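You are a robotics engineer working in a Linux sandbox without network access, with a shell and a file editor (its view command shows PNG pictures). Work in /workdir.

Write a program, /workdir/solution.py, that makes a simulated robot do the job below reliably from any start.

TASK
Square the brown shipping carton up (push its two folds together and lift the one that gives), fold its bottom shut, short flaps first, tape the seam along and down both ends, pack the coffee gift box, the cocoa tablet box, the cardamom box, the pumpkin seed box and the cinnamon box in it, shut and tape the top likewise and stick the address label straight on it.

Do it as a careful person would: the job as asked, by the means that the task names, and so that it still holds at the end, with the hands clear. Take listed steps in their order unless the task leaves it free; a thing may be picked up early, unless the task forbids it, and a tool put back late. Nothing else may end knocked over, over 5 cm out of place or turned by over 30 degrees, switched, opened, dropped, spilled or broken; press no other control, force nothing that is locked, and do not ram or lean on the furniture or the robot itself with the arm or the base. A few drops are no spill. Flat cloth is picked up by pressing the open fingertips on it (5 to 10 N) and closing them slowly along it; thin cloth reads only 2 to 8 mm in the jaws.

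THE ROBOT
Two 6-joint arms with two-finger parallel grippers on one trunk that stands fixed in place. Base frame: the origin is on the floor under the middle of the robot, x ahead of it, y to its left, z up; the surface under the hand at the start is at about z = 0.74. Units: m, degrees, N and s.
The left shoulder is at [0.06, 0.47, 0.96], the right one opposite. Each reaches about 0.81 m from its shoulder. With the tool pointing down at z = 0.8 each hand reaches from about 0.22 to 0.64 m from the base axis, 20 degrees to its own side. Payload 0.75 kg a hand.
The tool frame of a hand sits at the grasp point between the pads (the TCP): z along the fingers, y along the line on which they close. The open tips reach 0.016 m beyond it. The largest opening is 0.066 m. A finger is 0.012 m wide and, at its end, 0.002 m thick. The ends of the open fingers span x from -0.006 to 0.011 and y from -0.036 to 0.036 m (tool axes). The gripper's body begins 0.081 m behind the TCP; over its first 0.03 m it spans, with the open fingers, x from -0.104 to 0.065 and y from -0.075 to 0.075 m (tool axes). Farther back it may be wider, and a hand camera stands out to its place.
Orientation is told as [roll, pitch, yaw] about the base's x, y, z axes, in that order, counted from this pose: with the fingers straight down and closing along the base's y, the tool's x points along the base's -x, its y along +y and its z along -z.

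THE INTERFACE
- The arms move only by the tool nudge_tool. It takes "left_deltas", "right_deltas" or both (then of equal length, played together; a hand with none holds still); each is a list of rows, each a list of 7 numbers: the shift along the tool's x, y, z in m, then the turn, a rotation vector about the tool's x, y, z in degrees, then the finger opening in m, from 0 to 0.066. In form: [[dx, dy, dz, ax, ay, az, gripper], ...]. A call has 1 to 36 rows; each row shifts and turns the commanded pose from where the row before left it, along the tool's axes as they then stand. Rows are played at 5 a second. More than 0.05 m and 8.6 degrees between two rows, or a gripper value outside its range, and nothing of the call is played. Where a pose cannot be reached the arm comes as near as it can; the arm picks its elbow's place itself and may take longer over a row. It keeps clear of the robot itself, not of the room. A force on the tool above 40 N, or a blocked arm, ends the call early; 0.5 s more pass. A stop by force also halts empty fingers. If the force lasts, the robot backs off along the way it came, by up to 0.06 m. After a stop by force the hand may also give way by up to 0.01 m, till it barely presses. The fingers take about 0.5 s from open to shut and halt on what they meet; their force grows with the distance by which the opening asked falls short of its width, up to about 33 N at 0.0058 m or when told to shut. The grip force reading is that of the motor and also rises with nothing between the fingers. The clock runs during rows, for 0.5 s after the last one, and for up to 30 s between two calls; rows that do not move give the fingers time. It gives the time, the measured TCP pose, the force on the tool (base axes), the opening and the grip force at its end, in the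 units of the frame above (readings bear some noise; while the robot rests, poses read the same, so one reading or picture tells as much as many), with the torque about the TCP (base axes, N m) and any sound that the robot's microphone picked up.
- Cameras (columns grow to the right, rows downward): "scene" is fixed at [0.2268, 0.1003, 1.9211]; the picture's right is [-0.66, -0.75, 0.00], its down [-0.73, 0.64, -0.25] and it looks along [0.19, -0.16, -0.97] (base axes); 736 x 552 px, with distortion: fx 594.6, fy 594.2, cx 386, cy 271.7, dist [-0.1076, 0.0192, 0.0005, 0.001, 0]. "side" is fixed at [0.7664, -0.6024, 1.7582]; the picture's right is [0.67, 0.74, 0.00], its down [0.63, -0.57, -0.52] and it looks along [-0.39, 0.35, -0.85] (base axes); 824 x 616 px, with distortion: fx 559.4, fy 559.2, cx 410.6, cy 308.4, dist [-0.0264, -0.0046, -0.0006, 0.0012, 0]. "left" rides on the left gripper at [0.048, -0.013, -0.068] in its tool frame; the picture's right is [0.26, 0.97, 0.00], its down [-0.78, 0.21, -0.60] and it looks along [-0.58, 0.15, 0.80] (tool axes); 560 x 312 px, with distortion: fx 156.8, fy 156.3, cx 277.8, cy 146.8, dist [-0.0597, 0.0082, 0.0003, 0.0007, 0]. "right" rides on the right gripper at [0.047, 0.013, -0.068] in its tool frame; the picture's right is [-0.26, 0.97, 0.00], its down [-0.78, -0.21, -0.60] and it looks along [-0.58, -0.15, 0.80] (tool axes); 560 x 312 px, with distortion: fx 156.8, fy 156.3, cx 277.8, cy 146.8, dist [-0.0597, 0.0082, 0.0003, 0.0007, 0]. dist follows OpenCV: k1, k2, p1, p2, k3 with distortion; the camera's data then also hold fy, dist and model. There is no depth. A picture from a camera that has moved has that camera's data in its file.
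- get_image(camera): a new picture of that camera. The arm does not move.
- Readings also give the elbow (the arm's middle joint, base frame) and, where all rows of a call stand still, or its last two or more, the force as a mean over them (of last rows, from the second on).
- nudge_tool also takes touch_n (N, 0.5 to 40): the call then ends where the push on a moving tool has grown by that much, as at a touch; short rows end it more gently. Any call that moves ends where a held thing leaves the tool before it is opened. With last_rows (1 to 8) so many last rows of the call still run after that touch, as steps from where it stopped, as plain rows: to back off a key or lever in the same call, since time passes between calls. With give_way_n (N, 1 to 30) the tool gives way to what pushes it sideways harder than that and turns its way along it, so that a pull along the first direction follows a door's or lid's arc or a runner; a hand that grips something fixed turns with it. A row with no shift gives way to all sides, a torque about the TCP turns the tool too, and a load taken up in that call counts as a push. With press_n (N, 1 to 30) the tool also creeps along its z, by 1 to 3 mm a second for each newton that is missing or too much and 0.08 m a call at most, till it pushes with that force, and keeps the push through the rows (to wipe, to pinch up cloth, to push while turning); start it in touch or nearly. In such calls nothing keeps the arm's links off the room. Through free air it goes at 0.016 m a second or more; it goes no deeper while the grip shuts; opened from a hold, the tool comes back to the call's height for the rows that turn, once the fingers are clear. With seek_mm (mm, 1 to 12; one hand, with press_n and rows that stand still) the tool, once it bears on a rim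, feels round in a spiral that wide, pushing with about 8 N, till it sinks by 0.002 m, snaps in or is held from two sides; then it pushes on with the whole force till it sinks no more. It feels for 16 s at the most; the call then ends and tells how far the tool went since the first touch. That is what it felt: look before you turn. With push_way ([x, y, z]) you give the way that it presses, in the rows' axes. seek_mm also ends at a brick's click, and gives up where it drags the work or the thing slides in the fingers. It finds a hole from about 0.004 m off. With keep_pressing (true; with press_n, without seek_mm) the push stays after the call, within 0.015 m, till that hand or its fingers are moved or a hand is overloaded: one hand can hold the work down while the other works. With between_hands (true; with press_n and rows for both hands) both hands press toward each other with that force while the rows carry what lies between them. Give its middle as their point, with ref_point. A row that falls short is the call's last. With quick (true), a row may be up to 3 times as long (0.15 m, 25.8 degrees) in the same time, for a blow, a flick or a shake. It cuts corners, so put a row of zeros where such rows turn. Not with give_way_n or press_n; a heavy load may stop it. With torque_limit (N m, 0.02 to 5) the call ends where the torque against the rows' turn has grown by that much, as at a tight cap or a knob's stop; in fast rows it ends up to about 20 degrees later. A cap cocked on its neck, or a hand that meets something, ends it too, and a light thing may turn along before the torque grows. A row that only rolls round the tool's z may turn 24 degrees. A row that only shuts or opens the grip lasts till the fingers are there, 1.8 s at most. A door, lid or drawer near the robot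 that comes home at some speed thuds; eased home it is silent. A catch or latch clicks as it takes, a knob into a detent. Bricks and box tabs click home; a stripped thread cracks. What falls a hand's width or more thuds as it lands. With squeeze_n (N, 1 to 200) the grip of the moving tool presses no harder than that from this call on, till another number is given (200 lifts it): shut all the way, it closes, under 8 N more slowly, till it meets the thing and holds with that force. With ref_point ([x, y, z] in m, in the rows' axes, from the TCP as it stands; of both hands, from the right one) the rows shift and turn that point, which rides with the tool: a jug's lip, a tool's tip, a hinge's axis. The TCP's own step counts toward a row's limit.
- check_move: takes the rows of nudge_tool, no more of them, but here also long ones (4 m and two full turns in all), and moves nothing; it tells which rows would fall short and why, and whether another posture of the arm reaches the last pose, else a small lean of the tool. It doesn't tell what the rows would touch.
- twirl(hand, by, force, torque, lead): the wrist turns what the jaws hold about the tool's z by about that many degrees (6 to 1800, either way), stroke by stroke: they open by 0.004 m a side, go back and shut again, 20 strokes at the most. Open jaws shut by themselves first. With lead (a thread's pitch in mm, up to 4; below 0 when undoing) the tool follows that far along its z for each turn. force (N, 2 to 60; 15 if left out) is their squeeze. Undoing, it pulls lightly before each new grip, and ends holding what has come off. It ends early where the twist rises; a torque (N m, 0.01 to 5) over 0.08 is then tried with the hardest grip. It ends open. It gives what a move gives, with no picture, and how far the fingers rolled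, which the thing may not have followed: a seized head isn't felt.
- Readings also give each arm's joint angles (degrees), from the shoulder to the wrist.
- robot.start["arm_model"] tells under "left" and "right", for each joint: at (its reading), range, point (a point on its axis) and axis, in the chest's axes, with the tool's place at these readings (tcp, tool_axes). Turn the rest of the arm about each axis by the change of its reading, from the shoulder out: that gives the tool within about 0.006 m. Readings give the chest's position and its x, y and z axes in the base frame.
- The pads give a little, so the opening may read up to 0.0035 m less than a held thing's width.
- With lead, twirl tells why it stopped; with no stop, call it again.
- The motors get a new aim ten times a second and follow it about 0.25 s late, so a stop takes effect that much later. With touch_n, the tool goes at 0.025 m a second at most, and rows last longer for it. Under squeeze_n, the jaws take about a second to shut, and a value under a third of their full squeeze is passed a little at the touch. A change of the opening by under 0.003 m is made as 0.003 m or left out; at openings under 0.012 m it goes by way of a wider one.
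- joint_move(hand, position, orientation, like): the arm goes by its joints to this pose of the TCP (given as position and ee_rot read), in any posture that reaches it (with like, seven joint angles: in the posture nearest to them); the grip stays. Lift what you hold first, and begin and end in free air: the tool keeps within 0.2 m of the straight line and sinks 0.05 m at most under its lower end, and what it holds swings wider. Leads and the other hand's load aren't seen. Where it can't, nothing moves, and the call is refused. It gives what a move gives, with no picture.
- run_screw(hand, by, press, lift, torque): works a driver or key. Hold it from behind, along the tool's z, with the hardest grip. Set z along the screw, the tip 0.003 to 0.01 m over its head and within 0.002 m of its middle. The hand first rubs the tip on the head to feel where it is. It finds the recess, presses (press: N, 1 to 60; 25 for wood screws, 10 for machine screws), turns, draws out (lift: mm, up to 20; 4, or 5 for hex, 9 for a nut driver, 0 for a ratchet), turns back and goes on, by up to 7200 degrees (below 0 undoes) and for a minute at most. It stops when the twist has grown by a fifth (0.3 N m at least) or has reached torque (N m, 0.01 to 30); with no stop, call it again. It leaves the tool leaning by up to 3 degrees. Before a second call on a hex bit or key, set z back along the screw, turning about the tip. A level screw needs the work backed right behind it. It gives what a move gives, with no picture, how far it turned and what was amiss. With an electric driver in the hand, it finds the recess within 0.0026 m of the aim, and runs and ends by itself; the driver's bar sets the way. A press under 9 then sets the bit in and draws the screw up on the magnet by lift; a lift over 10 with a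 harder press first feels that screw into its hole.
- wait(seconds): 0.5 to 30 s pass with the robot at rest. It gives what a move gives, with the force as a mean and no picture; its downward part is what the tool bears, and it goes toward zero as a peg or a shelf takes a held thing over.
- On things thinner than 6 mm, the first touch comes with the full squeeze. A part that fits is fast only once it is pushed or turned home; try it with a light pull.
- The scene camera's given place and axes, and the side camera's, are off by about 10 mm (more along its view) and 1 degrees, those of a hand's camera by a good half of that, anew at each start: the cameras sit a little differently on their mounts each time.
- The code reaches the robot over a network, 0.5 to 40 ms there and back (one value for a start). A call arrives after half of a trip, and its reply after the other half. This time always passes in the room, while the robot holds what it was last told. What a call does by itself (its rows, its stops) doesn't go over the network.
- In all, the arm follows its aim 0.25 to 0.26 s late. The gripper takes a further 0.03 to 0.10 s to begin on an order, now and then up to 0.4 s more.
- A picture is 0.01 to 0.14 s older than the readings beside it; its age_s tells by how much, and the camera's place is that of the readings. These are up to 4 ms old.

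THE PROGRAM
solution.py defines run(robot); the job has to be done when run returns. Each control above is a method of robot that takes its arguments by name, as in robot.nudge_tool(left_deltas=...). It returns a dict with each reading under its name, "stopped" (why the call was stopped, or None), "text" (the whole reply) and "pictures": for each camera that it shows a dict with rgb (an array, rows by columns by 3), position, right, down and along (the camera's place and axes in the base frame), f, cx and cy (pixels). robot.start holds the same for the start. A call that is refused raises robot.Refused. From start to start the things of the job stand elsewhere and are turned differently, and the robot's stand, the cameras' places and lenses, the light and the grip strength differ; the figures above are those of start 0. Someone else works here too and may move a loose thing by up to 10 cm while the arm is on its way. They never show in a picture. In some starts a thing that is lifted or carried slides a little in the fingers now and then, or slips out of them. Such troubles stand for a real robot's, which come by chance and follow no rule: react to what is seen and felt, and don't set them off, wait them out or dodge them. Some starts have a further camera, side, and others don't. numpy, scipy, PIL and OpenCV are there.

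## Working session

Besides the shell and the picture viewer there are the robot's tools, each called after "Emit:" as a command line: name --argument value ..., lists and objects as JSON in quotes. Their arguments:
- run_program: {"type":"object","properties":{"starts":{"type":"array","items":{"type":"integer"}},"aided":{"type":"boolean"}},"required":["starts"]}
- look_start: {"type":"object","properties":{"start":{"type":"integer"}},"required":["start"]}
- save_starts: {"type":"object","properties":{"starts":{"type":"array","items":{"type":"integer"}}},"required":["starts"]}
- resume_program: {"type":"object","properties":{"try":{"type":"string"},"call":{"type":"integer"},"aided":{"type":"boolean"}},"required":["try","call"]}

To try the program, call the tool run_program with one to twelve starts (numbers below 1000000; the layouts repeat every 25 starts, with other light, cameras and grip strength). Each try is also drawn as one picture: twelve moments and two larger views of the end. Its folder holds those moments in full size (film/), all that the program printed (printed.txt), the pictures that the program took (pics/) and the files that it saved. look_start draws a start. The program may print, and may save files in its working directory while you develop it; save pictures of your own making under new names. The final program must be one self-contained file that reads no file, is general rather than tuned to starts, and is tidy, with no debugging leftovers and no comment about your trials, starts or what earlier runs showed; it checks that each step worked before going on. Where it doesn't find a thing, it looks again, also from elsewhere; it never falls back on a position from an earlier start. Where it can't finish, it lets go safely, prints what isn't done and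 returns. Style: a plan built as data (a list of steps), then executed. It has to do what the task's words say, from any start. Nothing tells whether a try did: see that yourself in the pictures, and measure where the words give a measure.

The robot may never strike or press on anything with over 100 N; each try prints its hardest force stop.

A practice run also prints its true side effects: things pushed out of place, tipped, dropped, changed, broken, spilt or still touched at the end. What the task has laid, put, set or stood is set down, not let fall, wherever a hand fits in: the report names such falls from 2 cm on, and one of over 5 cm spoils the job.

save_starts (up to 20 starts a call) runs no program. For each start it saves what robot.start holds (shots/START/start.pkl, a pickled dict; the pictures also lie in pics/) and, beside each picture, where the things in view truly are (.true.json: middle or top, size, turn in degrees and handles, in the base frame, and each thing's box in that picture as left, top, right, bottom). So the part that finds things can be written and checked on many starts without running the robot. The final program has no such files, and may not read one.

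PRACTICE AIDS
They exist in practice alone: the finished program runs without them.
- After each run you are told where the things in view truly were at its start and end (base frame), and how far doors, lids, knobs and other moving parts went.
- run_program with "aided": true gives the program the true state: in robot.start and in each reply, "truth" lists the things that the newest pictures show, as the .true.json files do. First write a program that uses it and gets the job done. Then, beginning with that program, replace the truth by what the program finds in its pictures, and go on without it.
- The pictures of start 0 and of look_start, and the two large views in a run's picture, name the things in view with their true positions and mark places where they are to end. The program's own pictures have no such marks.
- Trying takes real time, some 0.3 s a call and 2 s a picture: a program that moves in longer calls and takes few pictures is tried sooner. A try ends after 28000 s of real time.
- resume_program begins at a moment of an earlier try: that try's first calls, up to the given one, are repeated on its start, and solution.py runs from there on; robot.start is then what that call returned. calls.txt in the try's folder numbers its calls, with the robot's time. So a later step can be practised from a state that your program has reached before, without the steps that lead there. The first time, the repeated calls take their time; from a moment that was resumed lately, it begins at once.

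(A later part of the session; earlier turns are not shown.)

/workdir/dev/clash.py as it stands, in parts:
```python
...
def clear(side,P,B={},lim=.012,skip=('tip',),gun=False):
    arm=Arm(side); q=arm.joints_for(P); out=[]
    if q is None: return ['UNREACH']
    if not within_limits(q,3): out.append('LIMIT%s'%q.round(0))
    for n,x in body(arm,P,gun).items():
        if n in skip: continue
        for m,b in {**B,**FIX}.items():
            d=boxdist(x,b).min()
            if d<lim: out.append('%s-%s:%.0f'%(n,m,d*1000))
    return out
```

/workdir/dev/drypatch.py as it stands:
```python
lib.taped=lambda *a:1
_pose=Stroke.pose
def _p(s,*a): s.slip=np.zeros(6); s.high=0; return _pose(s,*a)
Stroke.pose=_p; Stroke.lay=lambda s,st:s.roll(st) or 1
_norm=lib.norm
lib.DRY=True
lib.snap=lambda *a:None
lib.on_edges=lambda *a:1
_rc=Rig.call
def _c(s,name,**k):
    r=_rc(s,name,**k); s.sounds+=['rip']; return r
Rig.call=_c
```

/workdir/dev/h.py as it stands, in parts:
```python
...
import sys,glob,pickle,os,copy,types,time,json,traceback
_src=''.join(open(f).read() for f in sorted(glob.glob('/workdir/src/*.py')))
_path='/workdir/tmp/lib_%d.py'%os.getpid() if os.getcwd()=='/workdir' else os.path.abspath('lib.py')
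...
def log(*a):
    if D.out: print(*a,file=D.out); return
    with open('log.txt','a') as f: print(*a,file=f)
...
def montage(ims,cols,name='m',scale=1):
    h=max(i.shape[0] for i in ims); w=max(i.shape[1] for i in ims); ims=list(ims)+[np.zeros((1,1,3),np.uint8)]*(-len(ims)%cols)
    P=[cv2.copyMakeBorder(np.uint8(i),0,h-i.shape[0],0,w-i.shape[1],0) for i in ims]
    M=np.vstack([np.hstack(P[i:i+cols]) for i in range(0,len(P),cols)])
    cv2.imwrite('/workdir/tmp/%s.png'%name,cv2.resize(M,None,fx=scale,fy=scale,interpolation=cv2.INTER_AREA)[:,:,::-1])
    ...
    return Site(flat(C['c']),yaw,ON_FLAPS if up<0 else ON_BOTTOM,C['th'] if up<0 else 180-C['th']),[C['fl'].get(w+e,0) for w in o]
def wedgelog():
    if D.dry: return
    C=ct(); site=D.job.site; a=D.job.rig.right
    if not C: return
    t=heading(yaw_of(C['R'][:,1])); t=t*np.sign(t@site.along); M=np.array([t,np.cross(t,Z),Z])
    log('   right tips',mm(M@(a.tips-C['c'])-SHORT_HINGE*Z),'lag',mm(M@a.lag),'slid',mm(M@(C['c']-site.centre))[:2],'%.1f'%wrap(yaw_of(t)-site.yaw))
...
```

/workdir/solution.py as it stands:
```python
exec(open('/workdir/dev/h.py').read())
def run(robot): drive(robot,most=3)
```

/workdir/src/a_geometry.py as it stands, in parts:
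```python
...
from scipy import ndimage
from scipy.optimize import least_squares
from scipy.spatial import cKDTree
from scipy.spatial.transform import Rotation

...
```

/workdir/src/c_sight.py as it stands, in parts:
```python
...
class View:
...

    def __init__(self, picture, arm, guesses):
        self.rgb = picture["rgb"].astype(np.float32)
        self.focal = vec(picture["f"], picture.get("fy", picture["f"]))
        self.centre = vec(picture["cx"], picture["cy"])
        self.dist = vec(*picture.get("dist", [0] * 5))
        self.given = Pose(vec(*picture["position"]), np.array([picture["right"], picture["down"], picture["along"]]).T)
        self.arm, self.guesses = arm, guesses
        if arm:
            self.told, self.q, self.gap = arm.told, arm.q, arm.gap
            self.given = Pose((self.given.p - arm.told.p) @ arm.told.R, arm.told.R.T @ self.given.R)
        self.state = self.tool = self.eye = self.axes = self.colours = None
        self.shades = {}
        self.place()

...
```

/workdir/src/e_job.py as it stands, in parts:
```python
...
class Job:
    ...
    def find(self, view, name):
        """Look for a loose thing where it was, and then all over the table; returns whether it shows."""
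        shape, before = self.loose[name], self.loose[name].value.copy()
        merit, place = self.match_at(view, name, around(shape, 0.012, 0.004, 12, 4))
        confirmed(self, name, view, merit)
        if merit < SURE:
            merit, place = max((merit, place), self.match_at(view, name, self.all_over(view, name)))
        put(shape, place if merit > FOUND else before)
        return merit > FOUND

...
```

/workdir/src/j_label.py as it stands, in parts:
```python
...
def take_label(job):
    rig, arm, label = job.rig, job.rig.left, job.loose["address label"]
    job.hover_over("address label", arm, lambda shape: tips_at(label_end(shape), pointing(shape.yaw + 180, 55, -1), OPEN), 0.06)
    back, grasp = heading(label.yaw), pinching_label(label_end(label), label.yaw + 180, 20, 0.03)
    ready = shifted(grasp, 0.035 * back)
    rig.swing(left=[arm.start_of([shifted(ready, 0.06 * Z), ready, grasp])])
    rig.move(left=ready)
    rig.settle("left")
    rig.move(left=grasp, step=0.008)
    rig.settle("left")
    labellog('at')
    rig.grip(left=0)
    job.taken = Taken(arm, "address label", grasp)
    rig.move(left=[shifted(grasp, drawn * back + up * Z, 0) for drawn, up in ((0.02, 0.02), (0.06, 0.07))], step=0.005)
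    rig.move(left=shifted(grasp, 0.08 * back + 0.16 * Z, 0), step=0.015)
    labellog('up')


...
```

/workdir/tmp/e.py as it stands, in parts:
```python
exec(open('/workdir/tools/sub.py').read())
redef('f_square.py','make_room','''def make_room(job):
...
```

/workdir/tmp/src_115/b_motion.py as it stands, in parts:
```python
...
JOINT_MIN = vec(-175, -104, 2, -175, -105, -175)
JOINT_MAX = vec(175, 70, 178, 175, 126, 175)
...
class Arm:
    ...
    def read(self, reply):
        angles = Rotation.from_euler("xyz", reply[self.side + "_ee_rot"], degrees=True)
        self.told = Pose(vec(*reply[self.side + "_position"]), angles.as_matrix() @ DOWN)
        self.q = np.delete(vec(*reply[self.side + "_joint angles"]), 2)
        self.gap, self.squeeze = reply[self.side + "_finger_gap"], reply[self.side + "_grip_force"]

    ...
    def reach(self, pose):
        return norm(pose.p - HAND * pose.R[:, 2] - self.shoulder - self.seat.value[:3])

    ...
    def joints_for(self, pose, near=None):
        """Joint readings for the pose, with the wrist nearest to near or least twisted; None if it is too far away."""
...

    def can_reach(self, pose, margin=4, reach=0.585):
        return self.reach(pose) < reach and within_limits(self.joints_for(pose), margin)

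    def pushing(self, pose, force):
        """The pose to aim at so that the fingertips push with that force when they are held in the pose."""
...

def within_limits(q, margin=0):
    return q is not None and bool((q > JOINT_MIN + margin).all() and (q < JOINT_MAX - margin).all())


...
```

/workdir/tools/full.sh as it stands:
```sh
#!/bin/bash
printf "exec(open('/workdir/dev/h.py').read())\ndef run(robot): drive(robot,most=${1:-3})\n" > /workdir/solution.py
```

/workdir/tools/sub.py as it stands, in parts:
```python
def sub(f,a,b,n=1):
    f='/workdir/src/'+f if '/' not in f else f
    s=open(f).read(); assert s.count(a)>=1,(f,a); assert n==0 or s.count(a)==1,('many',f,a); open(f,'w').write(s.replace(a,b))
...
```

View /workdir/tmp/m.png

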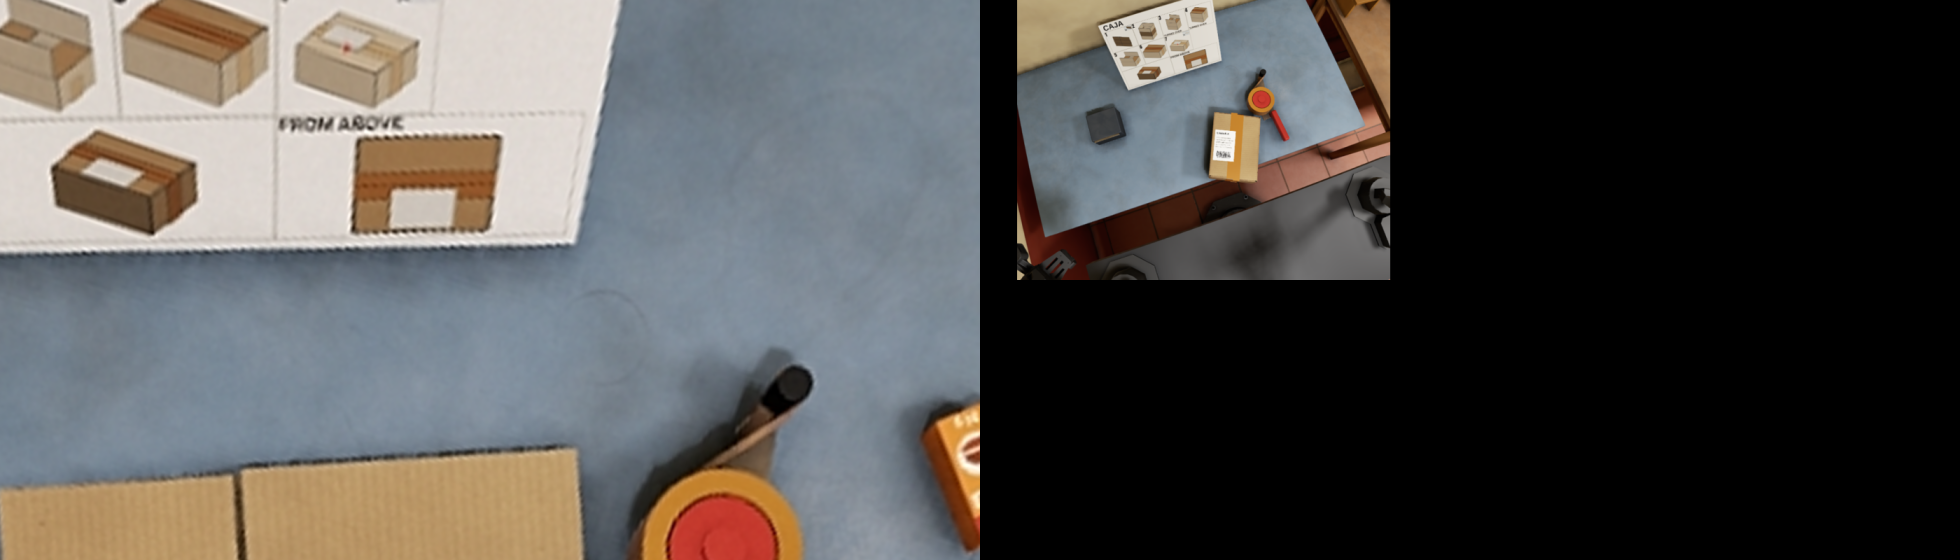

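```bash
cd /workdir; cat > tools/build.py <<'EOF'
"""python tools/build.py [out]: the library without its development calls"""
import ast,glob,sys,re,builtins
DEV={'log','angles','forces','report','seen','confirmed','keep','inhand','rolled','mark','snap','boxlog','labellog','wedgelog'}
src=''.join(open(f).read() for f in sorted(glob.glob('/workdir/src/*.py')))
lines=src.split('\n'); drop=set(); kept=set()
for n in ast.walk(ast.parse(src)):
    if isinstance(n,ast.Expr) and isinstance(n.value,ast.Call) and isinstance(n.value.func,ast.Name) and n.value.func.id in DEV: drop|=set(range(n.lineno,n.end_lineno+1))
    elif isinstance(n,(ast.Expr,ast.Assign,ast.Return,ast.AugAssign)): kept.add(n.lineno)
assert not drop&kept,[lines[i-1] for i in drop&kept]
out='\n'.join(l for i,l in enumerate(lines,1) if i not in drop).replace(' or DRY','')
out=out.replace('from scipy.optimize import least_squares\n','').replace('from scipy.spatial import cKDTree\n','')
T=ast.parse(out)
loads=[n.id for n in ast.walk(T) if isinstance(n,ast.Name) and isinstance(n.ctx,ast.Load)]; attrs={n.attr for n in ast.walk(T) if isinstance(n,ast.Attribute) and isinstance(n.ctx,ast.Load)}
defs={n.name for n in ast.walk(T) if isinstance(n,(ast.FunctionDef,ast.ClassDef))}|{n.id for n in ast.walk(T) if isinstance(n,ast.Name) and isinstance(n.ctx,ast.Store)}|{a.arg for n in ast.walk(T) if isinstance(n,ast.arguments) for a in n.args+n.kwonlyargs+[x for x in(n.vararg,n.kwarg) if x]}|{(a.asname or a.name) for n in ast.walk(T) if isinstance(n,(ast.Import,ast.ImportFrom)) for a in n.names}|{n.name for n in ast.walk(T) if isinstance(n,ast.ExceptHandler)}
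print('undefined',set(loads)-defs-set(dir(builtins))); print('unused',defs-set(loads)-attrs-{'run','__init__','_',None})
print('unread attributes',{n.attr for n in ast.walk(T) if isinstance(n,ast.Attribute) and isinstance(n.ctx,ast.Store)}-attrs)
for f in ast.walk(T):
    if isinstance(f,ast.FunctionDef):
        N=[n for n in ast.walk(f) if isinstance(n,ast.Name)]; u=({n.id for n in N if isinstance(n.ctx,ast.Store)}|{a.arg for a in f.args.args})-{n.id for n in N if isinstance(n.ctx,ast.Load)}-{'_','self'}
        if u: print(' unused in',f.name,u)
print(len(out.split('\n')),'lines; longest',max(map(len,out.split('\n'))))
open(sys.argv[1] if len(sys.argv)>1 else '/workdir/solution.py','w').write(out)
EOF
python tools/build.py tmp/final.py; awk 'length>130' tmp/final.py | wc -l;  awk 'length>120' tmp/final.py | wc -l
```

```text
undefined set()
unused {'can_reach'}
unread attributes set()
1987 lines; longest 142
18
82
```

```bash
cd /workdir; grep -n "can_reach" -r dev tools --include=*.py | cut -c1-100 | head; cat > tmp/ed.py <<'EOF'
exec(open('/workdir/tools/sub.py').read())
sub('b_motion.py','''    def can_reach(self, pose, margin=4, reach=0.585):
        return self.reach(pose) < reach and within_limits(self.joints_for(pose), margin)

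''','')
sub('b_motion.py','''def within_limits(q, margin=0):
    return q is not None and bool((q > JOINT_MIN + margin).all() and (q < JOINT_MAX - margin).all())''','''def within_limits(q):
    return q is not None and bool((q > JOINT_MIN).all() and (q < JOINT_MAX).all())''')
EOF
python tmp/ed.py; grep -n "within_limits(" -r src dev/h.py dev/clash.py dev/drypatch.py tools/dry2.py | cut -c1-150; sed -i 's/if not within_limits(q,3)/if not((q>JOINT_MIN+3).all() and (q<JOINT_MAX-3).all())/' dev/clash.py; python tools/build.py; cp -r src tmp/src_118
```

```text
src/b_motion.py:153:            require(within_limits(angles[-1]), f"the {self.side} arm cannot follow the way to {end.p.round(2)}")
src/b_motion.py:200:def within_limits(q):
src/b_motion.py:260:                require(not by_joints or within_limits(q1), f"the {side} arm cannot reach {end.p.round(2)}")
dev/clash.py:45:    if not within_limits(q,3): out.append('LIMIT%s'%q.round(0))
undefined set()
unused set()
unread attributes set()
1984 lines; longest 142
```

Emit:
run_program --starts '[2002,2008,2013,2019]'

```text
start 2002: the program ran to its end; ended at 1164 s after 474 calls; force stops 0; side effects: none; picture: runs/119_start2002/film.png
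truly, at the start (base frame, m): brown shipping carton middle [0.366, 0.089, 0.742], turned -73.0 degrees; coffee gift box middle [0.315, 0.504, 0.76], turned -21.0 degrees; brown shipping carton inside top [0.324, 0.075, 0.828], turned -73.0 degrees; cocoa tablet box middle [0.334, 0.319, 0.758], turned 65.0 degrees; cardamom box middle [0.447, 0.506, 0.755], turned 154.0 degrees; pumpkin seed box middle [0.375, -0.475, 0.756], turned 9.0 degrees; cinnamon box middle [0.662, -0.408, 0.754], turned -152.0 degrees; address label middle [0.55, 0.378, 0.815], turned -71.0 degrees; brown shipping carton back bottom flap middle [0.328, -0.102, 0.752], turned to 0.0 degrees (shut 90.0, open 0.0); brown shipping carton front bottom flap middle [0.277, 0.06, 0.742], turned to 0.0 degrees (shut 90.0, open 0.0); brown shipping carton left bottom flap middle [0.27, 0.095, 0.749], turned to 0.0 degrees (shut 90.0, open 0.0); brown shipping carton back wall middle [0.417, -0.074, 0.752], turned to 178.0 degrees (shut 90.0, open 0.0); label feeder middle [0.575, 0.387, 0.777], turned -71.0 degrees; brown shipping carton left wall middle [0.356, 0.122, 0.749], turned to 2.0 degrees (shut 90.0, open 0.0); brown shipping carton left top flap middle [0.442, 0.149, 0.749], turned to 0.0 degrees (shut 90.0, open 0.0); brown shipping carton back top flap middle [0.507, -0.045, 0.752], turned to 0.0 degrees (shut 90.0, open 0.0)
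truly, at the end (base frame, m): brown shipping carton middle [0.396, -0.144, 0.792], turned 157.0 degrees; coffee gift box middle [0.465, -0.131, 0.767], turned 73.0 degrees; brown shipping carton inside top [0.43, -0.064, 0.748], turned 157.0 degrees; cocoa tablet box middle [0.363, -0.082, 0.765], turned 69.0 degrees; cardamom box middle [0.405, -0.002, 0.762], turned 69.0 degrees; pumpkin seed box middle [0.5, -0.046, 0.763], turned -111.0 degrees; cinnamon box middle [0.494, -0.052, 0.793], turned -115.0 degrees; address label middle [0.449, -0.028, 0.845], turned -112.0 degrees
truly, parts that move: brown shipping carton back bottom flap turns from 90 (shut) to 0 (open) degrees: 0 at the start, -6.9 to 90.3 on the way, 90 at the end; brown shipping carton front bottom flap turns from 90 (shut) to 0 (open) degrees: 0 at the start, -1.3 to 90.3 on the way, 90 at the end; brown shipping carton left bottom flap turns from 90 (shut) to 0 (open) degrees: 0 at the start, -1.6 to 172 on the way, 89.7 at the end; brown shipping carton back wall turns from 90 (shut) to 0 (open) degrees: 178 at the start, 45 to 178 on the way, 88 at the end; brown shipping carton left wall turns from 90 (shut) to 0 (open) degrees: 2 at the start, 2 to 135 on the way, 92 at the end; brown shipping carton left top flap turns from 90 (shut) to 0 (open) degrees: 0 at the start, -1.3 to 107.7 on the way, 89.8 at the end; brown shipping carton back top flap turns from 90 (shut) to 0 (open) degrees: 0 at the start, -2 to 90.3 on the way, 90.1 at the end; brown shipping carton front top flap turns from 90 (shut) to 0 (open) degrees: 0 at the start, -4.5 to 90.3 on the way, 90.1 at the end
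The carton is packed, taped and labelled.

start 2008: the program ran to its end; ended at 1128 s after 476 calls; force stops 0; side effects: none; picture: runs/119_start2008/film.png
truly, at the start (base frame, m): brown shipping carton middle [0.463, 0.056, 0.742], turned -90.0 degrees; coffee gift box middle [0.609, 0.448, 0.76], turned -27.0 degrees; brown shipping carton inside top [0.418, 0.056, 0.828], turned -90.0 degrees; cocoa tablet box middle [0.535, 0.278, 0.758], turned -173.0 degrees; cardamom box middle [0.383, 0.437, 0.755], turned 128.0 degrees; pumpkin seed box middle [0.417, -0.57, 0.756], turned -89.0 degrees; cinnamon box middle [0.648, -0.45, 0.754], turned -68.0 degrees; address label middle [0.647, 0.285, 0.815], turned -72.0 degrees; brown shipping carton back bottom flap middle [0.368, -0.114, 0.752], turned to 0.0 degrees (shut 90.0, open 0.0); brown shipping carton left bottom flap middle [0.373, 0.091, 0.749], turned to 0.0 degrees (shut 90.0, open 0.0); brown shipping carton back wall middle [0.462, -0.114, 0.752], turned to 178.0 degrees (shut 90.0, open 0.0); brown shipping carton left wall middle [0.463, 0.091, 0.749], turned to 2.0 degrees (shut 90.0, open 0.0); brown shipping carton front bottom flap middle [0.369, 0.056, 0.742], turned to 0.0 degrees (shut 90.0, open 0.0); brown shipping carton back top flap middle [0.556, -0.114, 0.752], turned to 0.0 degrees (shut 90.0, open 0.0); brown shipping carton left top flap middle [0.553, 0.091, 0.749], turned to 0.0 degrees (shut 90.0, open 0.0); brown shipping carton front top flap middle [0.557, 0.055, 0.742], turned to 0.0 degrees (shut 90.0, open 0.0)
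truly, at the end (base frame, m): brown shipping carton middle [0.379, -0.123, 0.792], turned 158.0 degrees; coffee gift box middle [0.448, -0.11, 0.767], turned -114.0 degrees; brown shipping carton inside top [0.412, -0.043, 0.748], turned 158.0 degrees; cocoa tablet box middle [0.339, -0.063, 0.765], turned -111.0 degrees; cardamom box middle [0.39, 0.012, 0.762], turned 67.0 degrees; pumpkin seed box middle [0.485, -0.024, 0.763], turned 66.0 degrees; cinnamon box middle [0.481, -0.035, 0.793], turned -111.0 degrees; address label middle [0.43, -0.008, 0.845], turned -113.0 degrees
truly, parts that move: brown shipping carton back bottom flap turns from 90 (shut) to 0 (open) degrees: 0 at the start, -6.7 to 90.4 on the way, 90 at the end; brown shipping carton left bottom flap turns from 90 (shut) to 0 (open) degrees: 0 at the start, -0.9 to 172 on the way, 89.8 at the end; brown shipping carton back wall turns from 90 (shut) to 0 (open) degrees: 178 at the start, 45 to 178 on the way, 88 at the end; brown shipping carton left wall turns from 90 (shut) to 0 (open) degrees: 2 at the start, 2 to 135 on the way, 92 at the end; brown shipping carton front bottom flap turns from 90 (shut) to 0 (open) degrees: 0 at the start, -1.4 to 90.3 on the way, 90 at the end; brown shipping carton back top flap turns from 90 (shut) to 0 (open) degrees: 0 at the start, -2.1 to 90.3 on the way, 90.3 at the end; brown shipping carton left top flap turns from 90 (shut) to 0 (open) degrees: 0 at the start, -1.3 to 105.6 on the way, 90 at the end; brown shipping carton front top flap turns from 90 (shut) to 0 (open) degrees: 0 at the start, -7 to 90.3 on the way, 90.1 at the end
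The carton is packed, taped and labelled.

start 2013: the program ran to its end; ended at 1240 s after 527 calls; force stops 0; side effects: none; picture: runs/119_start2013/film.png
truly, at the start (base frame, m): coffee gift box middle [0.339, 0.268, 0.76], turned 8.0 degrees; brown shipping carton inside top [0.388, -0.015, 0.828], turned -109.0 degrees; cocoa tablet box middle [0.626, 0.339, 0.758], turned -89.0 degrees; cardamom box middle [0.311, 0.385, 0.755], turned -66.0 degrees; pumpkin seed box middle [0.418, -0.528, 0.756], turned -98.0 degrees; cinnamon box middle [0.363, -0.645, 0.754], turned -11.0 degrees; address label middle [0.499, 0.223, 0.815], turned -98.0 degrees; brown shipping carton back bottom flap middle [0.286, -0.16, 0.752], turned to 0.0 degrees (shut 90.0, open 0.0); brown shipping carton back wall middle [0.375, -0.19, 0.752], turned to 178.0 degrees (shut 90.0, open 0.0); brown shipping carton right bottom flap middle [0.279, -0.195, 0.745], turned to -0.0 degrees (shut 90.0, open 0.0); brown shipping carton right wall middle [0.364, -0.224, 0.745], turned to 2.0 degrees (shut 90.0, open 0.0); brown shipping carton left bottom flap middle [0.356, 0.033, 0.749], turned to 0.0 degrees (shut 90.0, open 0.0); brown shipping carton front bottom flap middle [0.341, 0.001, 0.742], turned to 0.0 degrees (shut 90.0, open 0.0); brown shipping carton back top flap middle [0.464, -0.221, 0.752], turned to 0.0 degrees (shut 90.0, open 0.0); brown shipping carton right top flap middle [0.449, -0.253, 0.745], turned to -0.0 degrees (shut 90.0, open 0.0); brown shipping carton left wall middle [0.441, 0.004, 0.749], turned to 2.0 degrees (shut 90.0, open 0.0)
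truly, at the end (base frame, m): brown shipping carton middle [0.379, -0.117, 0.792], turned 158.0 degrees; coffee gift box middle [0.447, -0.102, 0.767], turned -109.0 degrees; brown shipping carton inside top [0.411, -0.036, 0.748], turned 158.0 degrees; cocoa tablet box middle [0.342, -0.056, 0.765], turned -114.0 degrees; cardamom box middle [0.385, 0.021, 0.762], turned 67.0 degrees; pumpkin seed box middle [0.481, -0.012, 0.763], turned 69.0 degrees; cinnamon box middle [0.475, -0.025, 0.793], turned -112.0 degrees; address label middle [0.431, -0.001, 0.845], turned -113.0 degrees
truly, parts that move: brown shipping carton back bottom flap turns from 90 (shut) to 0 (open) degrees: 0 at the start, -5.6 to 90.3 on the way, 90 at the end; brown shipping carton back wall turns from 90 (shut) to 0 (open) degrees: 178 at the start, 45 to 178 on the way, 88 at the end; brown shipping carton right bottom flap turns from 90 (shut) to 0 (open) degrees: -0 at the start, -0.4 to 172 on the way, 89.8 at the end; brown shipping carton right wall turns from 90 (shut) to 0 (open) degrees: 2 at the start, 2 to 135 on the way, 92 at the end; brown shipping carton left bottom flap turns from 90 (shut) to 0 (open) degrees: 0 at the start, -3.5 to 172 on the way, 89.7 at the end; brown shipping carton front bottom flap turns from 90 (shut) to 0 (open) degrees: 0 at the start, -0.1 to 90.3 on the way, 90 at the end; brown shipping carton back top flap turns from 90 (shut) to 0 (open) degrees: 0 at the start, -1.9 to 90.3 on the way, 90.3 at the end; brown shipping carton right top flap turns from 90 (shut) to 0 (open) degrees: -0 at the start, -0.2 to 108.2 on the way, 90 at the end
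Trouble: the coffee gift box has slipped from the fingers
The carton is packed, taped and labelled.

start 2019: the program ran to its end; ended at 1672 s after 705 calls; force stops 0; side effects: none; picture: runs/119_start2019/film.png
truly, at the start (base frame, m): brown shipping carton middle [0.475, 0.089, 0.742], turned -85.0 degrees; coffee gift box middle [0.527, 0.46, 0.76], turned -98.0 degrees; brown shipping carton inside top [0.43, 0.085, 0.828], turned -85.0 degrees; cocoa tablet box middle [0.446, 0.326, 0.758], turned 78.0 degrees; cardamom box middle [0.361, 0.478, 0.755], turned -12.0 degrees; pumpkin seed box middle [0.347, -0.441, 0.756], turned -52.0 degrees; cinnamon box middle [0.464, -0.55, 0.754], turned -140.0 degrees; address label middle [0.656, 0.28, 0.815], turned -91.0 degrees; brown shipping carton back bottom flap middle [0.397, -0.089, 0.752], turned to 0.0 degrees (shut 90.0, open 0.0); brown shipping carton back wall middle [0.491, -0.08, 0.752], turned to 178.0 degrees (shut 90.0, open 0.0); brown shipping carton front bottom flap middle [0.381, 0.08, 0.742], turned to 0.0 degrees (shut 90.0, open 0.0); brown shipping carton left bottom flap middle [0.382, 0.115, 0.749], turned to 0.0 degrees (shut 90.0, open 0.0); brown shipping carton left wall middle [0.471, 0.124, 0.749], turned to 2.0 degrees (shut 90.0, open 0.0); brown shipping carton back top flap middle [0.584, -0.071, 0.752], turned to 0.0 degrees (shut 90.0, open 0.0); brown shipping carton left top flap middle [0.561, 0.132, 0.749], turned to 0.0 degrees (shut 90.0, open 0.0); red tape gun middle [0.513, -0.29, 0.769], turned -9.0 degrees
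truly, at the end (base frame, m): brown shipping carton middle [0.391, -0.131, 0.792], turned 158.0 degrees; coffee gift box middle [0.461, -0.125, 0.767], turned 70.0 degrees; brown shipping carton inside top [0.423, -0.051, 0.748], turned 158.0 degrees; cocoa tablet box middle [0.353, -0.073, 0.765], turned 70.0 degrees; cardamom box middle [0.4, 0.003, 0.762], turned -113.0 degrees; pumpkin seed box middle [0.491, -0.036, 0.763], turned 70.0 degrees; cinnamon box middle [0.484, -0.038, 0.793], turned 67.0 degrees; address label middle [0.444, -0.015, 0.845], turned -112.0 degrees
truly, parts that move: brown shipping carton back bottom flap turns from 90 (shut) to 0 (open) degrees: 0 at the start, -7 to 90.4 on the way, 90 at the end; brown shipping carton back wall turns from 90 (shut) to 0 (open) degrees: 178 at the start, 45 to 178 on the way, 88 at the end; brown shipping carton front bottom flap turns from 90 (shut) to 0 (open) degrees: 0 at the start, -0.3 to 90.3 on the way, 90 at the end; brown shipping carton left bottom flap turns from 90 (shut) to 0 (open) degrees: 0 at the start, -0.7 to 172 on the way, 89.7 at the end; brown shipping carton left wall turns from 90 (shut) to 0 (open) degrees: 2 at the start, 2 to 135 on the way, 92 at the end; brown shipping carton back top flap turns from 90 (shut) to 0 (open) degrees: 0 at the start, -2.1 to 90.3 on the way, 90.3 at the end; brown shipping carton left top flap turns from 90 (shut) to 0 (open) degrees: 0 at the start, -1.4 to 105.2 on the way, 90 at the end; brown shipping carton front top flap turns from 90 (shut) to 0 (open) degrees: 0 at the start, -7.7 to 90.3 on the way, 90.1 at the end
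Trouble: the tape does not run down both ends
Trouble: the tape does not run down both ends
Trouble: the tape does not run down both ends
The carton is packed, taped and labelled.
```

```bash
cd /workdir; ls runs/119_start2019; ls runs/119_start2019/pics | tr '\n' ' ' | cut -c1-3000; head -3 runs/119_start2019/calls.txt | cut -c1-300; grep -n "left the tool" runs/119*/calls.txt | cut -c1-200
```

```text
calls.txt
film
film.png
pics
printed.txt
solution.py
000_left.json 000_left.png 000_right.json 000_right.png 000_scene.json 000_scene.png 000_side.json 000_side.png 005_scene.json 005_scene.png 008_left.json 008_left.png 010_left.json 010_left.png 013_left.json 013_left.png 015_left.json 015_left.png 018_left.json 018_left.png 020_left.json 020_left.png 024_right.json 024_right.png 027_right.json 027_right.png 029_right.json 029_right.png 032_right.json 032_right.png 035_right.json 035_right.png 037_right.json 037_right.png 040_scene.json 040_scene.png 059_scene.json 059_scene.png 060_left.json 060_left.png 061_right.json 061_right.png 075_scene.json 075_scene.png 076_left.json 076_left.png 077_right.json 077_right.png 091_scene.json 091_scene.png 092_left.json 092_left.png 093_right.json 093_right.png 108_scene.json 108_scene.png 109_left.json 109_left.png 110_right.json 110_right.png 121_scene.json 121_scene.png 122_left.json 122_left.png 123_right.json 123_right.png 136_scene.json 136_scene.png 138_scene.json 138_scene.png 142_right.json 142_right.png 159_scene.json 159_scene.png 160_left.json 160_left.png 166_scene.json 166_scene.png 167_left.json 167_left.png 180_scene.json 180_scene.png 205_scene.json 205_scene.png 207_left.json 207_left.png 208_right.json 208_right.png 212_scene.json 212_scene.png 213_left.json 213_left.png 214_right.json 214_right.png 228_scene.json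 228_scene.png 230_scene.json 230_scene.png 232_right.json 232_right.png 249_scene.json 249_scene.png 250_left.json 250_left.png 256_scene.json 256_scene.png 257_left.json 257_left.png 270_scene.json 270_scene.png 295_scene.json 295_scene.png 297_left.json 297_left.png 298_right.json 298_right.png 302_scene.json 302_scene.png 303_left.json 303_left.png 304_right.json 304_right.png 317_scene.json 317_scene.png 319_scene.json 319_scene.png 323_right.json 323_right.png 340_scene.json 340_scene.png 341_left.json 341_left.png 347_scene.json 347_scene.png 348_left.json 348_left.png 360_scene.json 360_scene.png 383_scene.json 383_scene.png 385_left.json 385_left.png 386_right.json 386_right.png 390_scene.json 390_scene.png 391_left.json 391_left.png 392_right.json 392_right.png 405_scene.json 405_scene.png 407_scene.json 407_scene.png 409_right.json 409_right.png 426_scene.json 426_scene.png 427_left.json 427_left.png 433_scene.json 433_scene.png 434_left.json 434_left.png 446_scene.json 446_scene.png 469_scene.json 469_scene.png 471_left.json 471_left.png 472_right.json 472_right.png 487_scene.json 487_scene.png 488_left.json 488_left.png 489_right.json 489_right.png 501_scene.json 501_scene.png 502_left.json 502_left.png 503_right.json 503_right.png 505_scene.json 505_scene.png 509_left.json 509_left.png 525_scene.json 525_scene.png 527_scene.json 527_scene.png 531_left.json 531_left.png 545_scene.json 545_scene.png 547_scene.json 547_scene.png 551_left.json 551_left.png 563_scene.json 563_scene.png 565_scene.json 565_scene.png 569_right.json 569_right.png 581_scene.json 581_scene.png 583_scene.json 583_scene.png 586_right.json 586_ri
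1 5.1 s nudge_tool
2 5.8 s joint_move
3 6.5 s joint_move
```

```bash
cd /workdir; cat > tmp/v.py <<'EOF'
exec(open('/workdir/dev/h.py').read())
ims=[cv2.imread('runs/119_start2019/pics/%03d_%s.png'%(n+k,c))[:,:,::-1] for n in (207,297,385,471) for k,c in ((0,'left'),(1,'right'))]
montage(ims,2)
EOF
python tmp/v.py; cat runs/119_start2019/pics/207_left.json | head -c 900
```

```text
{"position": [0.2251, 0.2144, 1.0342], "right": [0.6472, 0.7623, 0.0081], "down": [0.6187, -0.5314, 0.5785], "along": [0.4454, -0.3694, -0.8156], "f": 156.8, "cx": 277.8, "cy": 146.8, "fy": 156.3, "dist": [-0.0597, 0.0082, 0.0003, 0.0007, 0], "model": "radial", "age_s": 0.021}
```

View /workdir/tmp/m.png

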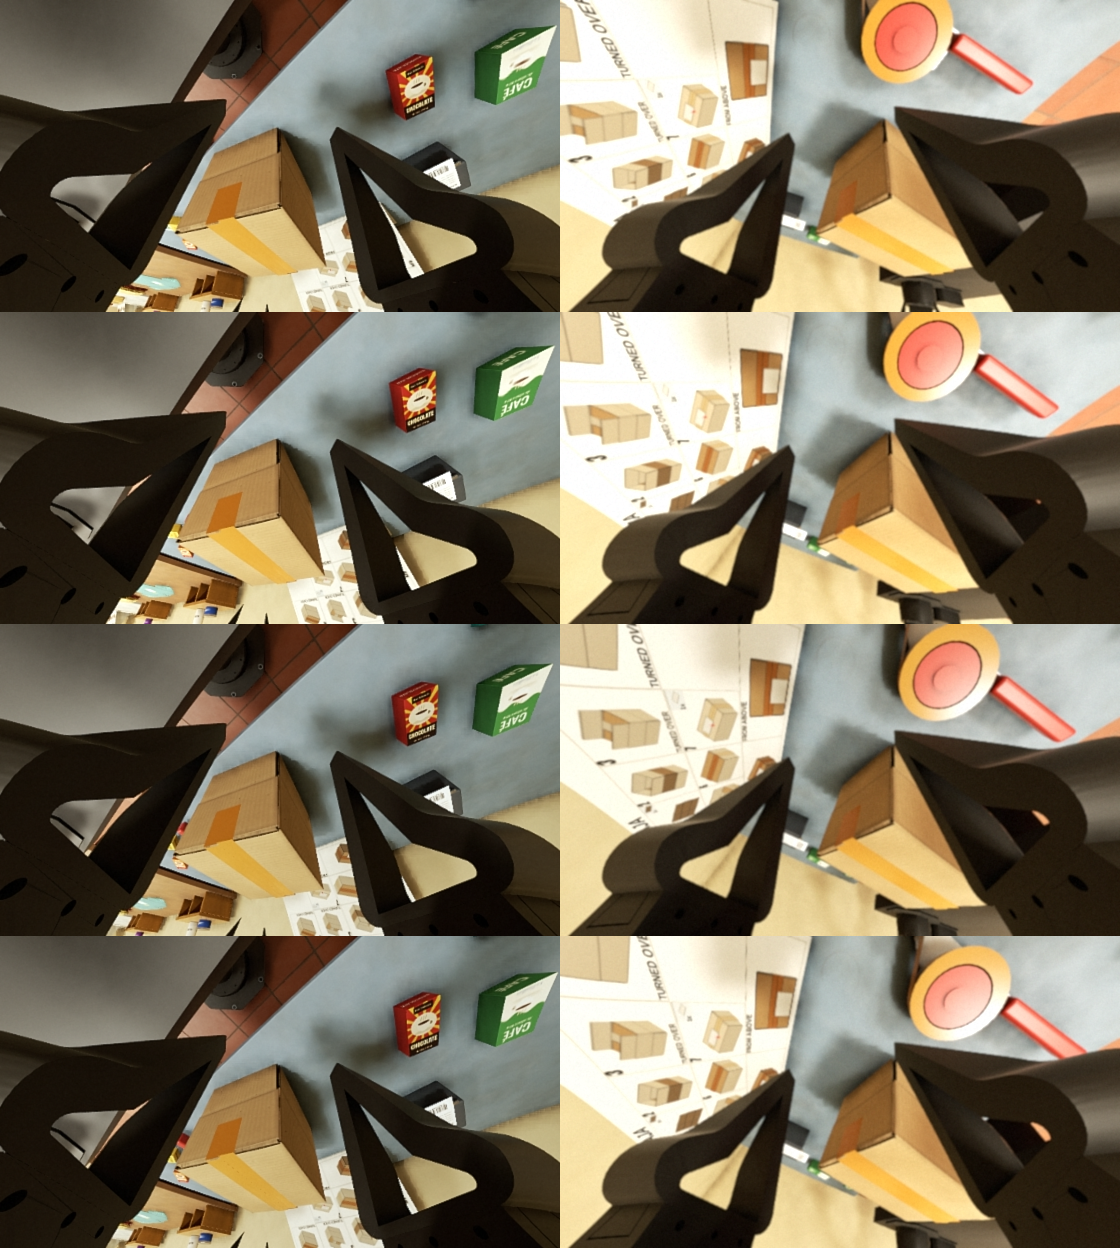

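```bash
cd /workdir; cat > tmp/v.py <<'EOF'
exec(open('/workdir/dev/h.py').read())
ims=[];r=[]
for n in (208,298,386,472):
    im=cv2.imread('runs/119_start2019/pics/%03d_right.png'%n)[:,:,::-1][130:270,230:350]
    L=np.log(cv2.GaussianBlur(np.float32(im),(0,0),.7)+8); red=L[...,0]-L[...,1]; 
    ims.append(cv2.resize(im,None,fx=4,fy=4,interpolation=cv2.INTER_CUBIC)); r.append(cv2.resize(np.uint8(np.dstack([np.clip((red-.2)*600,0,255)]*3)),None,fx=4,fy=4))
montage(ims+r,4,scale=.8)
EOF
python tmp/v.py
```

```text
(no output)
```

View /workdir/tmp/m.png

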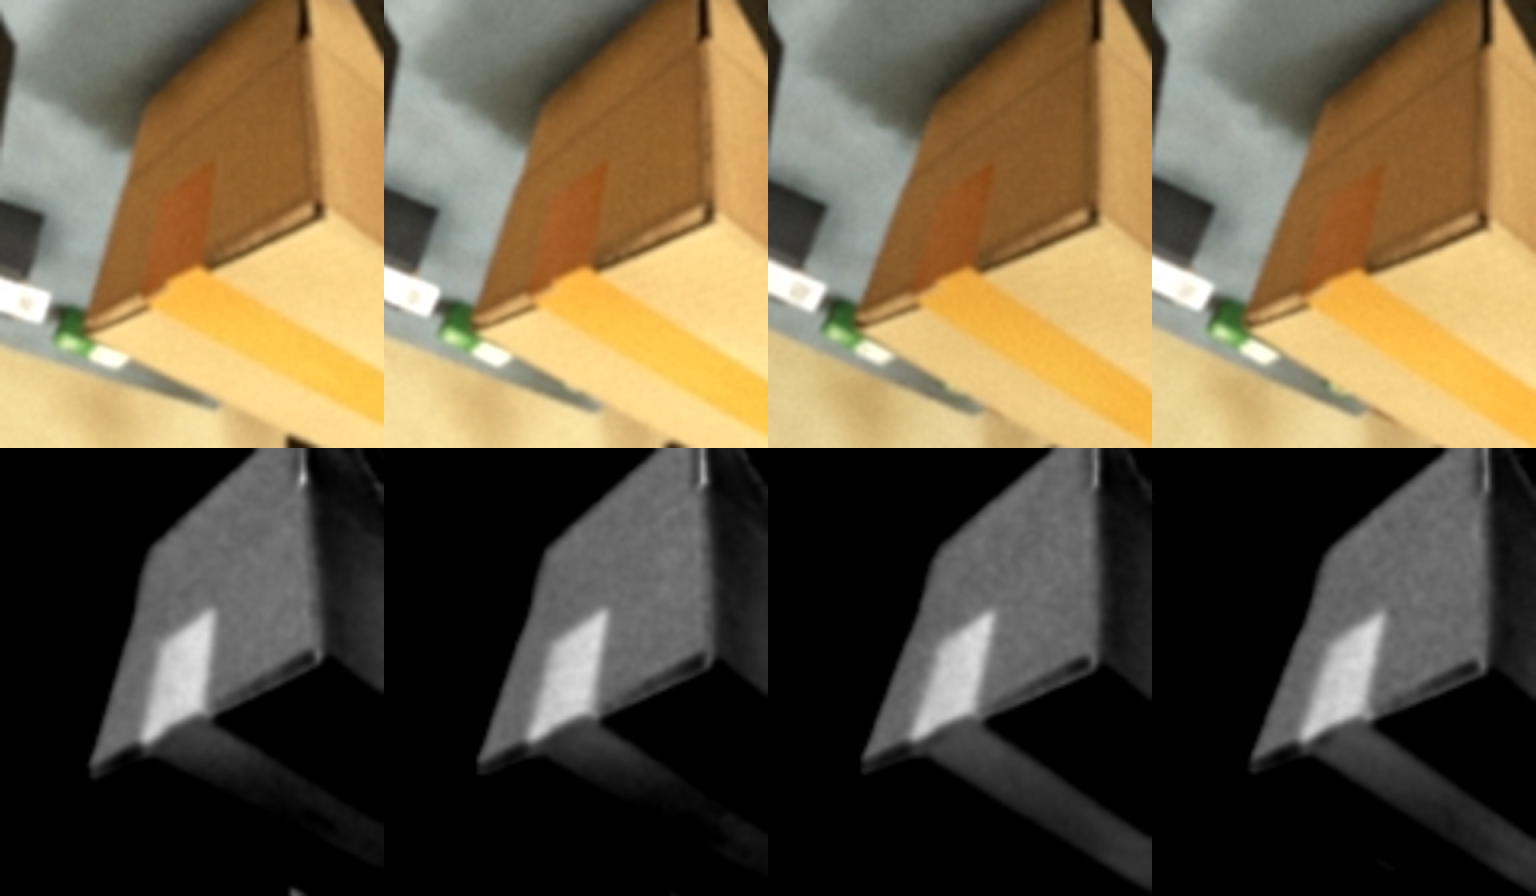

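```bash
cd /workdir; ls runs/119_start2013/pics | grep png | tr '\n' ' ' | sed 's/.png//g' | cut -c400-1100; sed -n 225,300p runs/119_start2013/calls.txt | awk '{printf "%s:%s:%s ",$1,$2,substr($4,1,3); if (NF>4) print $0}'
```

```text
scene 186_left 199_scene 224_scene 226_left 227_right 240_scene 241_left 242_right 255_scene 256_left 257_right 268_scene 269_left 270_right 272_scene 276_left 279_scene 282_left 287_scene 290_left 308_scene 309_left 310_right 313_scene 315_left 329_scene 331_scene 335_left 349_scene 351_scene 354_left 369_scene 371_scene 373_right 388_scene 390_scene 394_right 410_scene 421_scene 422_left 423_right 439_scene 451_scene 453_scene 457_right 475_scene 476_left 482_scene 483_left 495_scene 519_scene 521_left 522_right 525_scene 529_left 543_scene 567_scene 
225:528.1:get 226:532.6:nud 227:533.5:nud 228:534.4:nud 229:536.4:nud 230:538.1:nud 231:540.2:nud 232:542.0:nud 233:544.5:nud 234:545.9:nud 235:549.2:nud 236:549.2:get 237:549.4:get 238:549.5:get 239:554.3:nud 240:554.3:get 241:558.3:nud 242:559.2:nud 243:560.1:nud 244:560.1:get 245:562.1:nud 246:565.3:nud 247:565.3:get 248:573.8:nud 249:574.7:nud 250:574.7:get 251:576.6:nud 252:582.0:nud 253:583.5:nud 254:588.0:nud 255:588.0:get 256:596.3:nud 257:597.3:nud 258:597.3:get 259:598.9:nud 260:599.9:nud 261:601.6:nud 262:603.3:nud 263:605.0:nud 264:607.6:nud 265:609.9:nud 266:610.7:joi 267:611.6:nud 268:612.5:nud 269:613.8:nud 270:615.3:nud 271:616.9:nud 272:617.8:nud 273:623.6:nud 274:627.1:nud 275:627.1:get 276:627.3:get 277:627.4:get 278:636.1:nud 279:637.2:nud 280:637.2:get 281:643.3:nud 282:643.3:get 283:645.0:nud 284:646.7:nud 285:648.4:nud 286:650.1:nud 287:655.9:nud 288:656.8:nud 289:657.7:nud 290:663.2:nud 291:664.8:nud 292:666.3:nud 293:671.5:nud 294:678.6:nud 295:678.6:get 296:682.7:nud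 297:682.7:get 298:688.0:nud 299:689.0:nud 300:689.9:nud 
```

```bash
cd /workdir; cat > tmp/v.py <<'EOF'
exec(open('/workdir/dev/h.py').read())
f=lambda n:cv2.imread('runs/119_start2013/pics/%s.png'%n)[:,:,::-1]
montage([cv2.resize(f(n),None,fx=.76,fy=.76) if 'scene' in n else f(n) for n in ('272_scene','279_scene','287_scene','308_scene','276_left','282_left','290_left','315_left')],4,scale=.85)
EOF
python tmp/v.py
```

```text
(no output)
```

View /workdir/tmp/m.png

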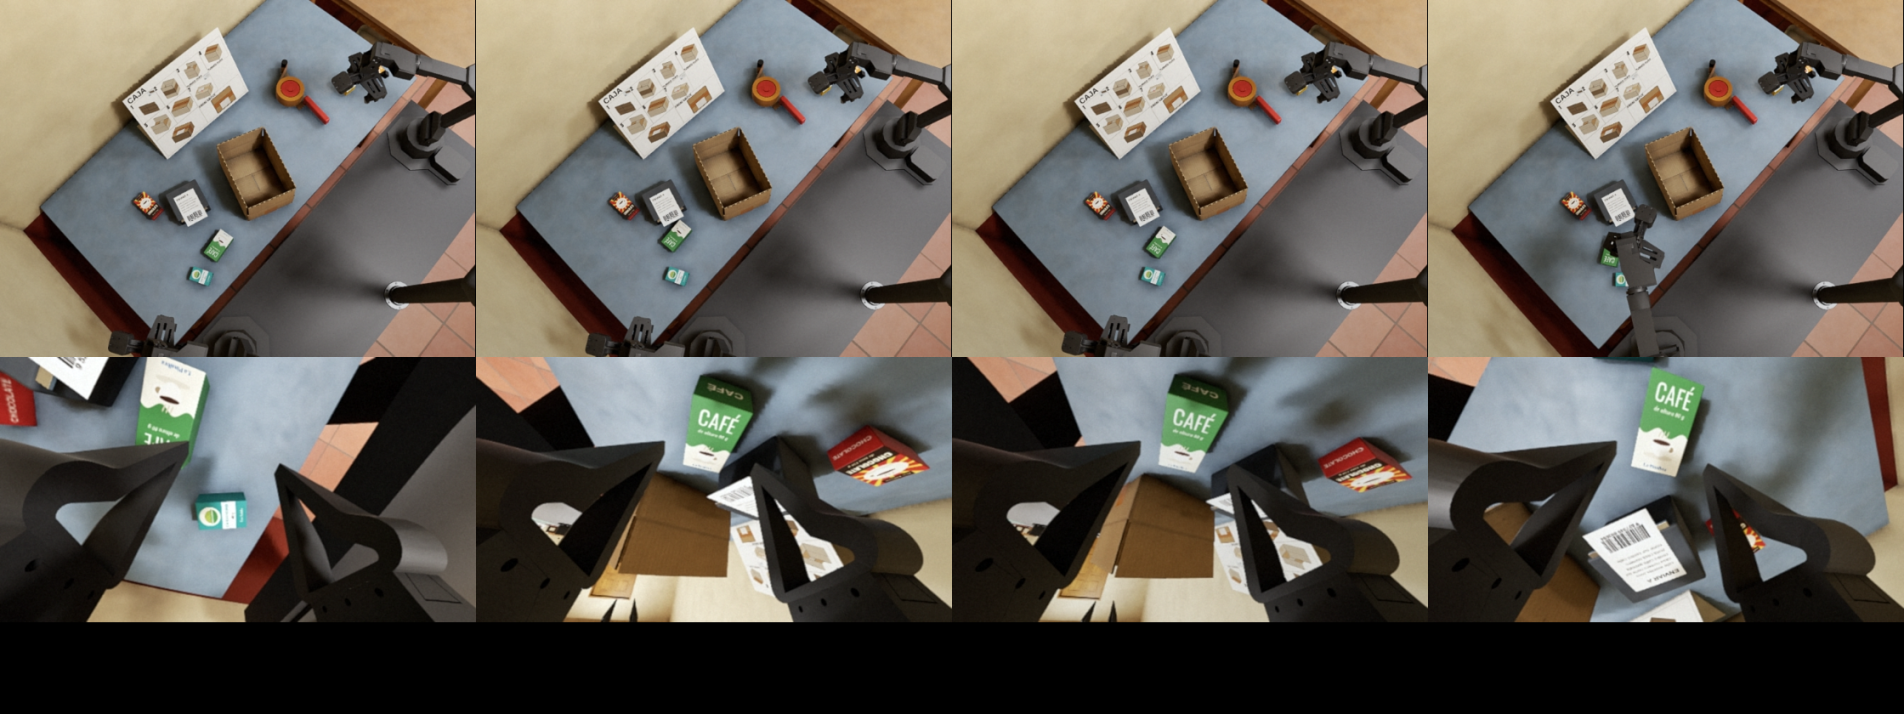

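```bash
cd /workdir; tools/full.sh 4; cat solution.py
```

```text
exec(open('/workdir/dev/h.py').read())
def run(robot): drive(robot,most=4)
```

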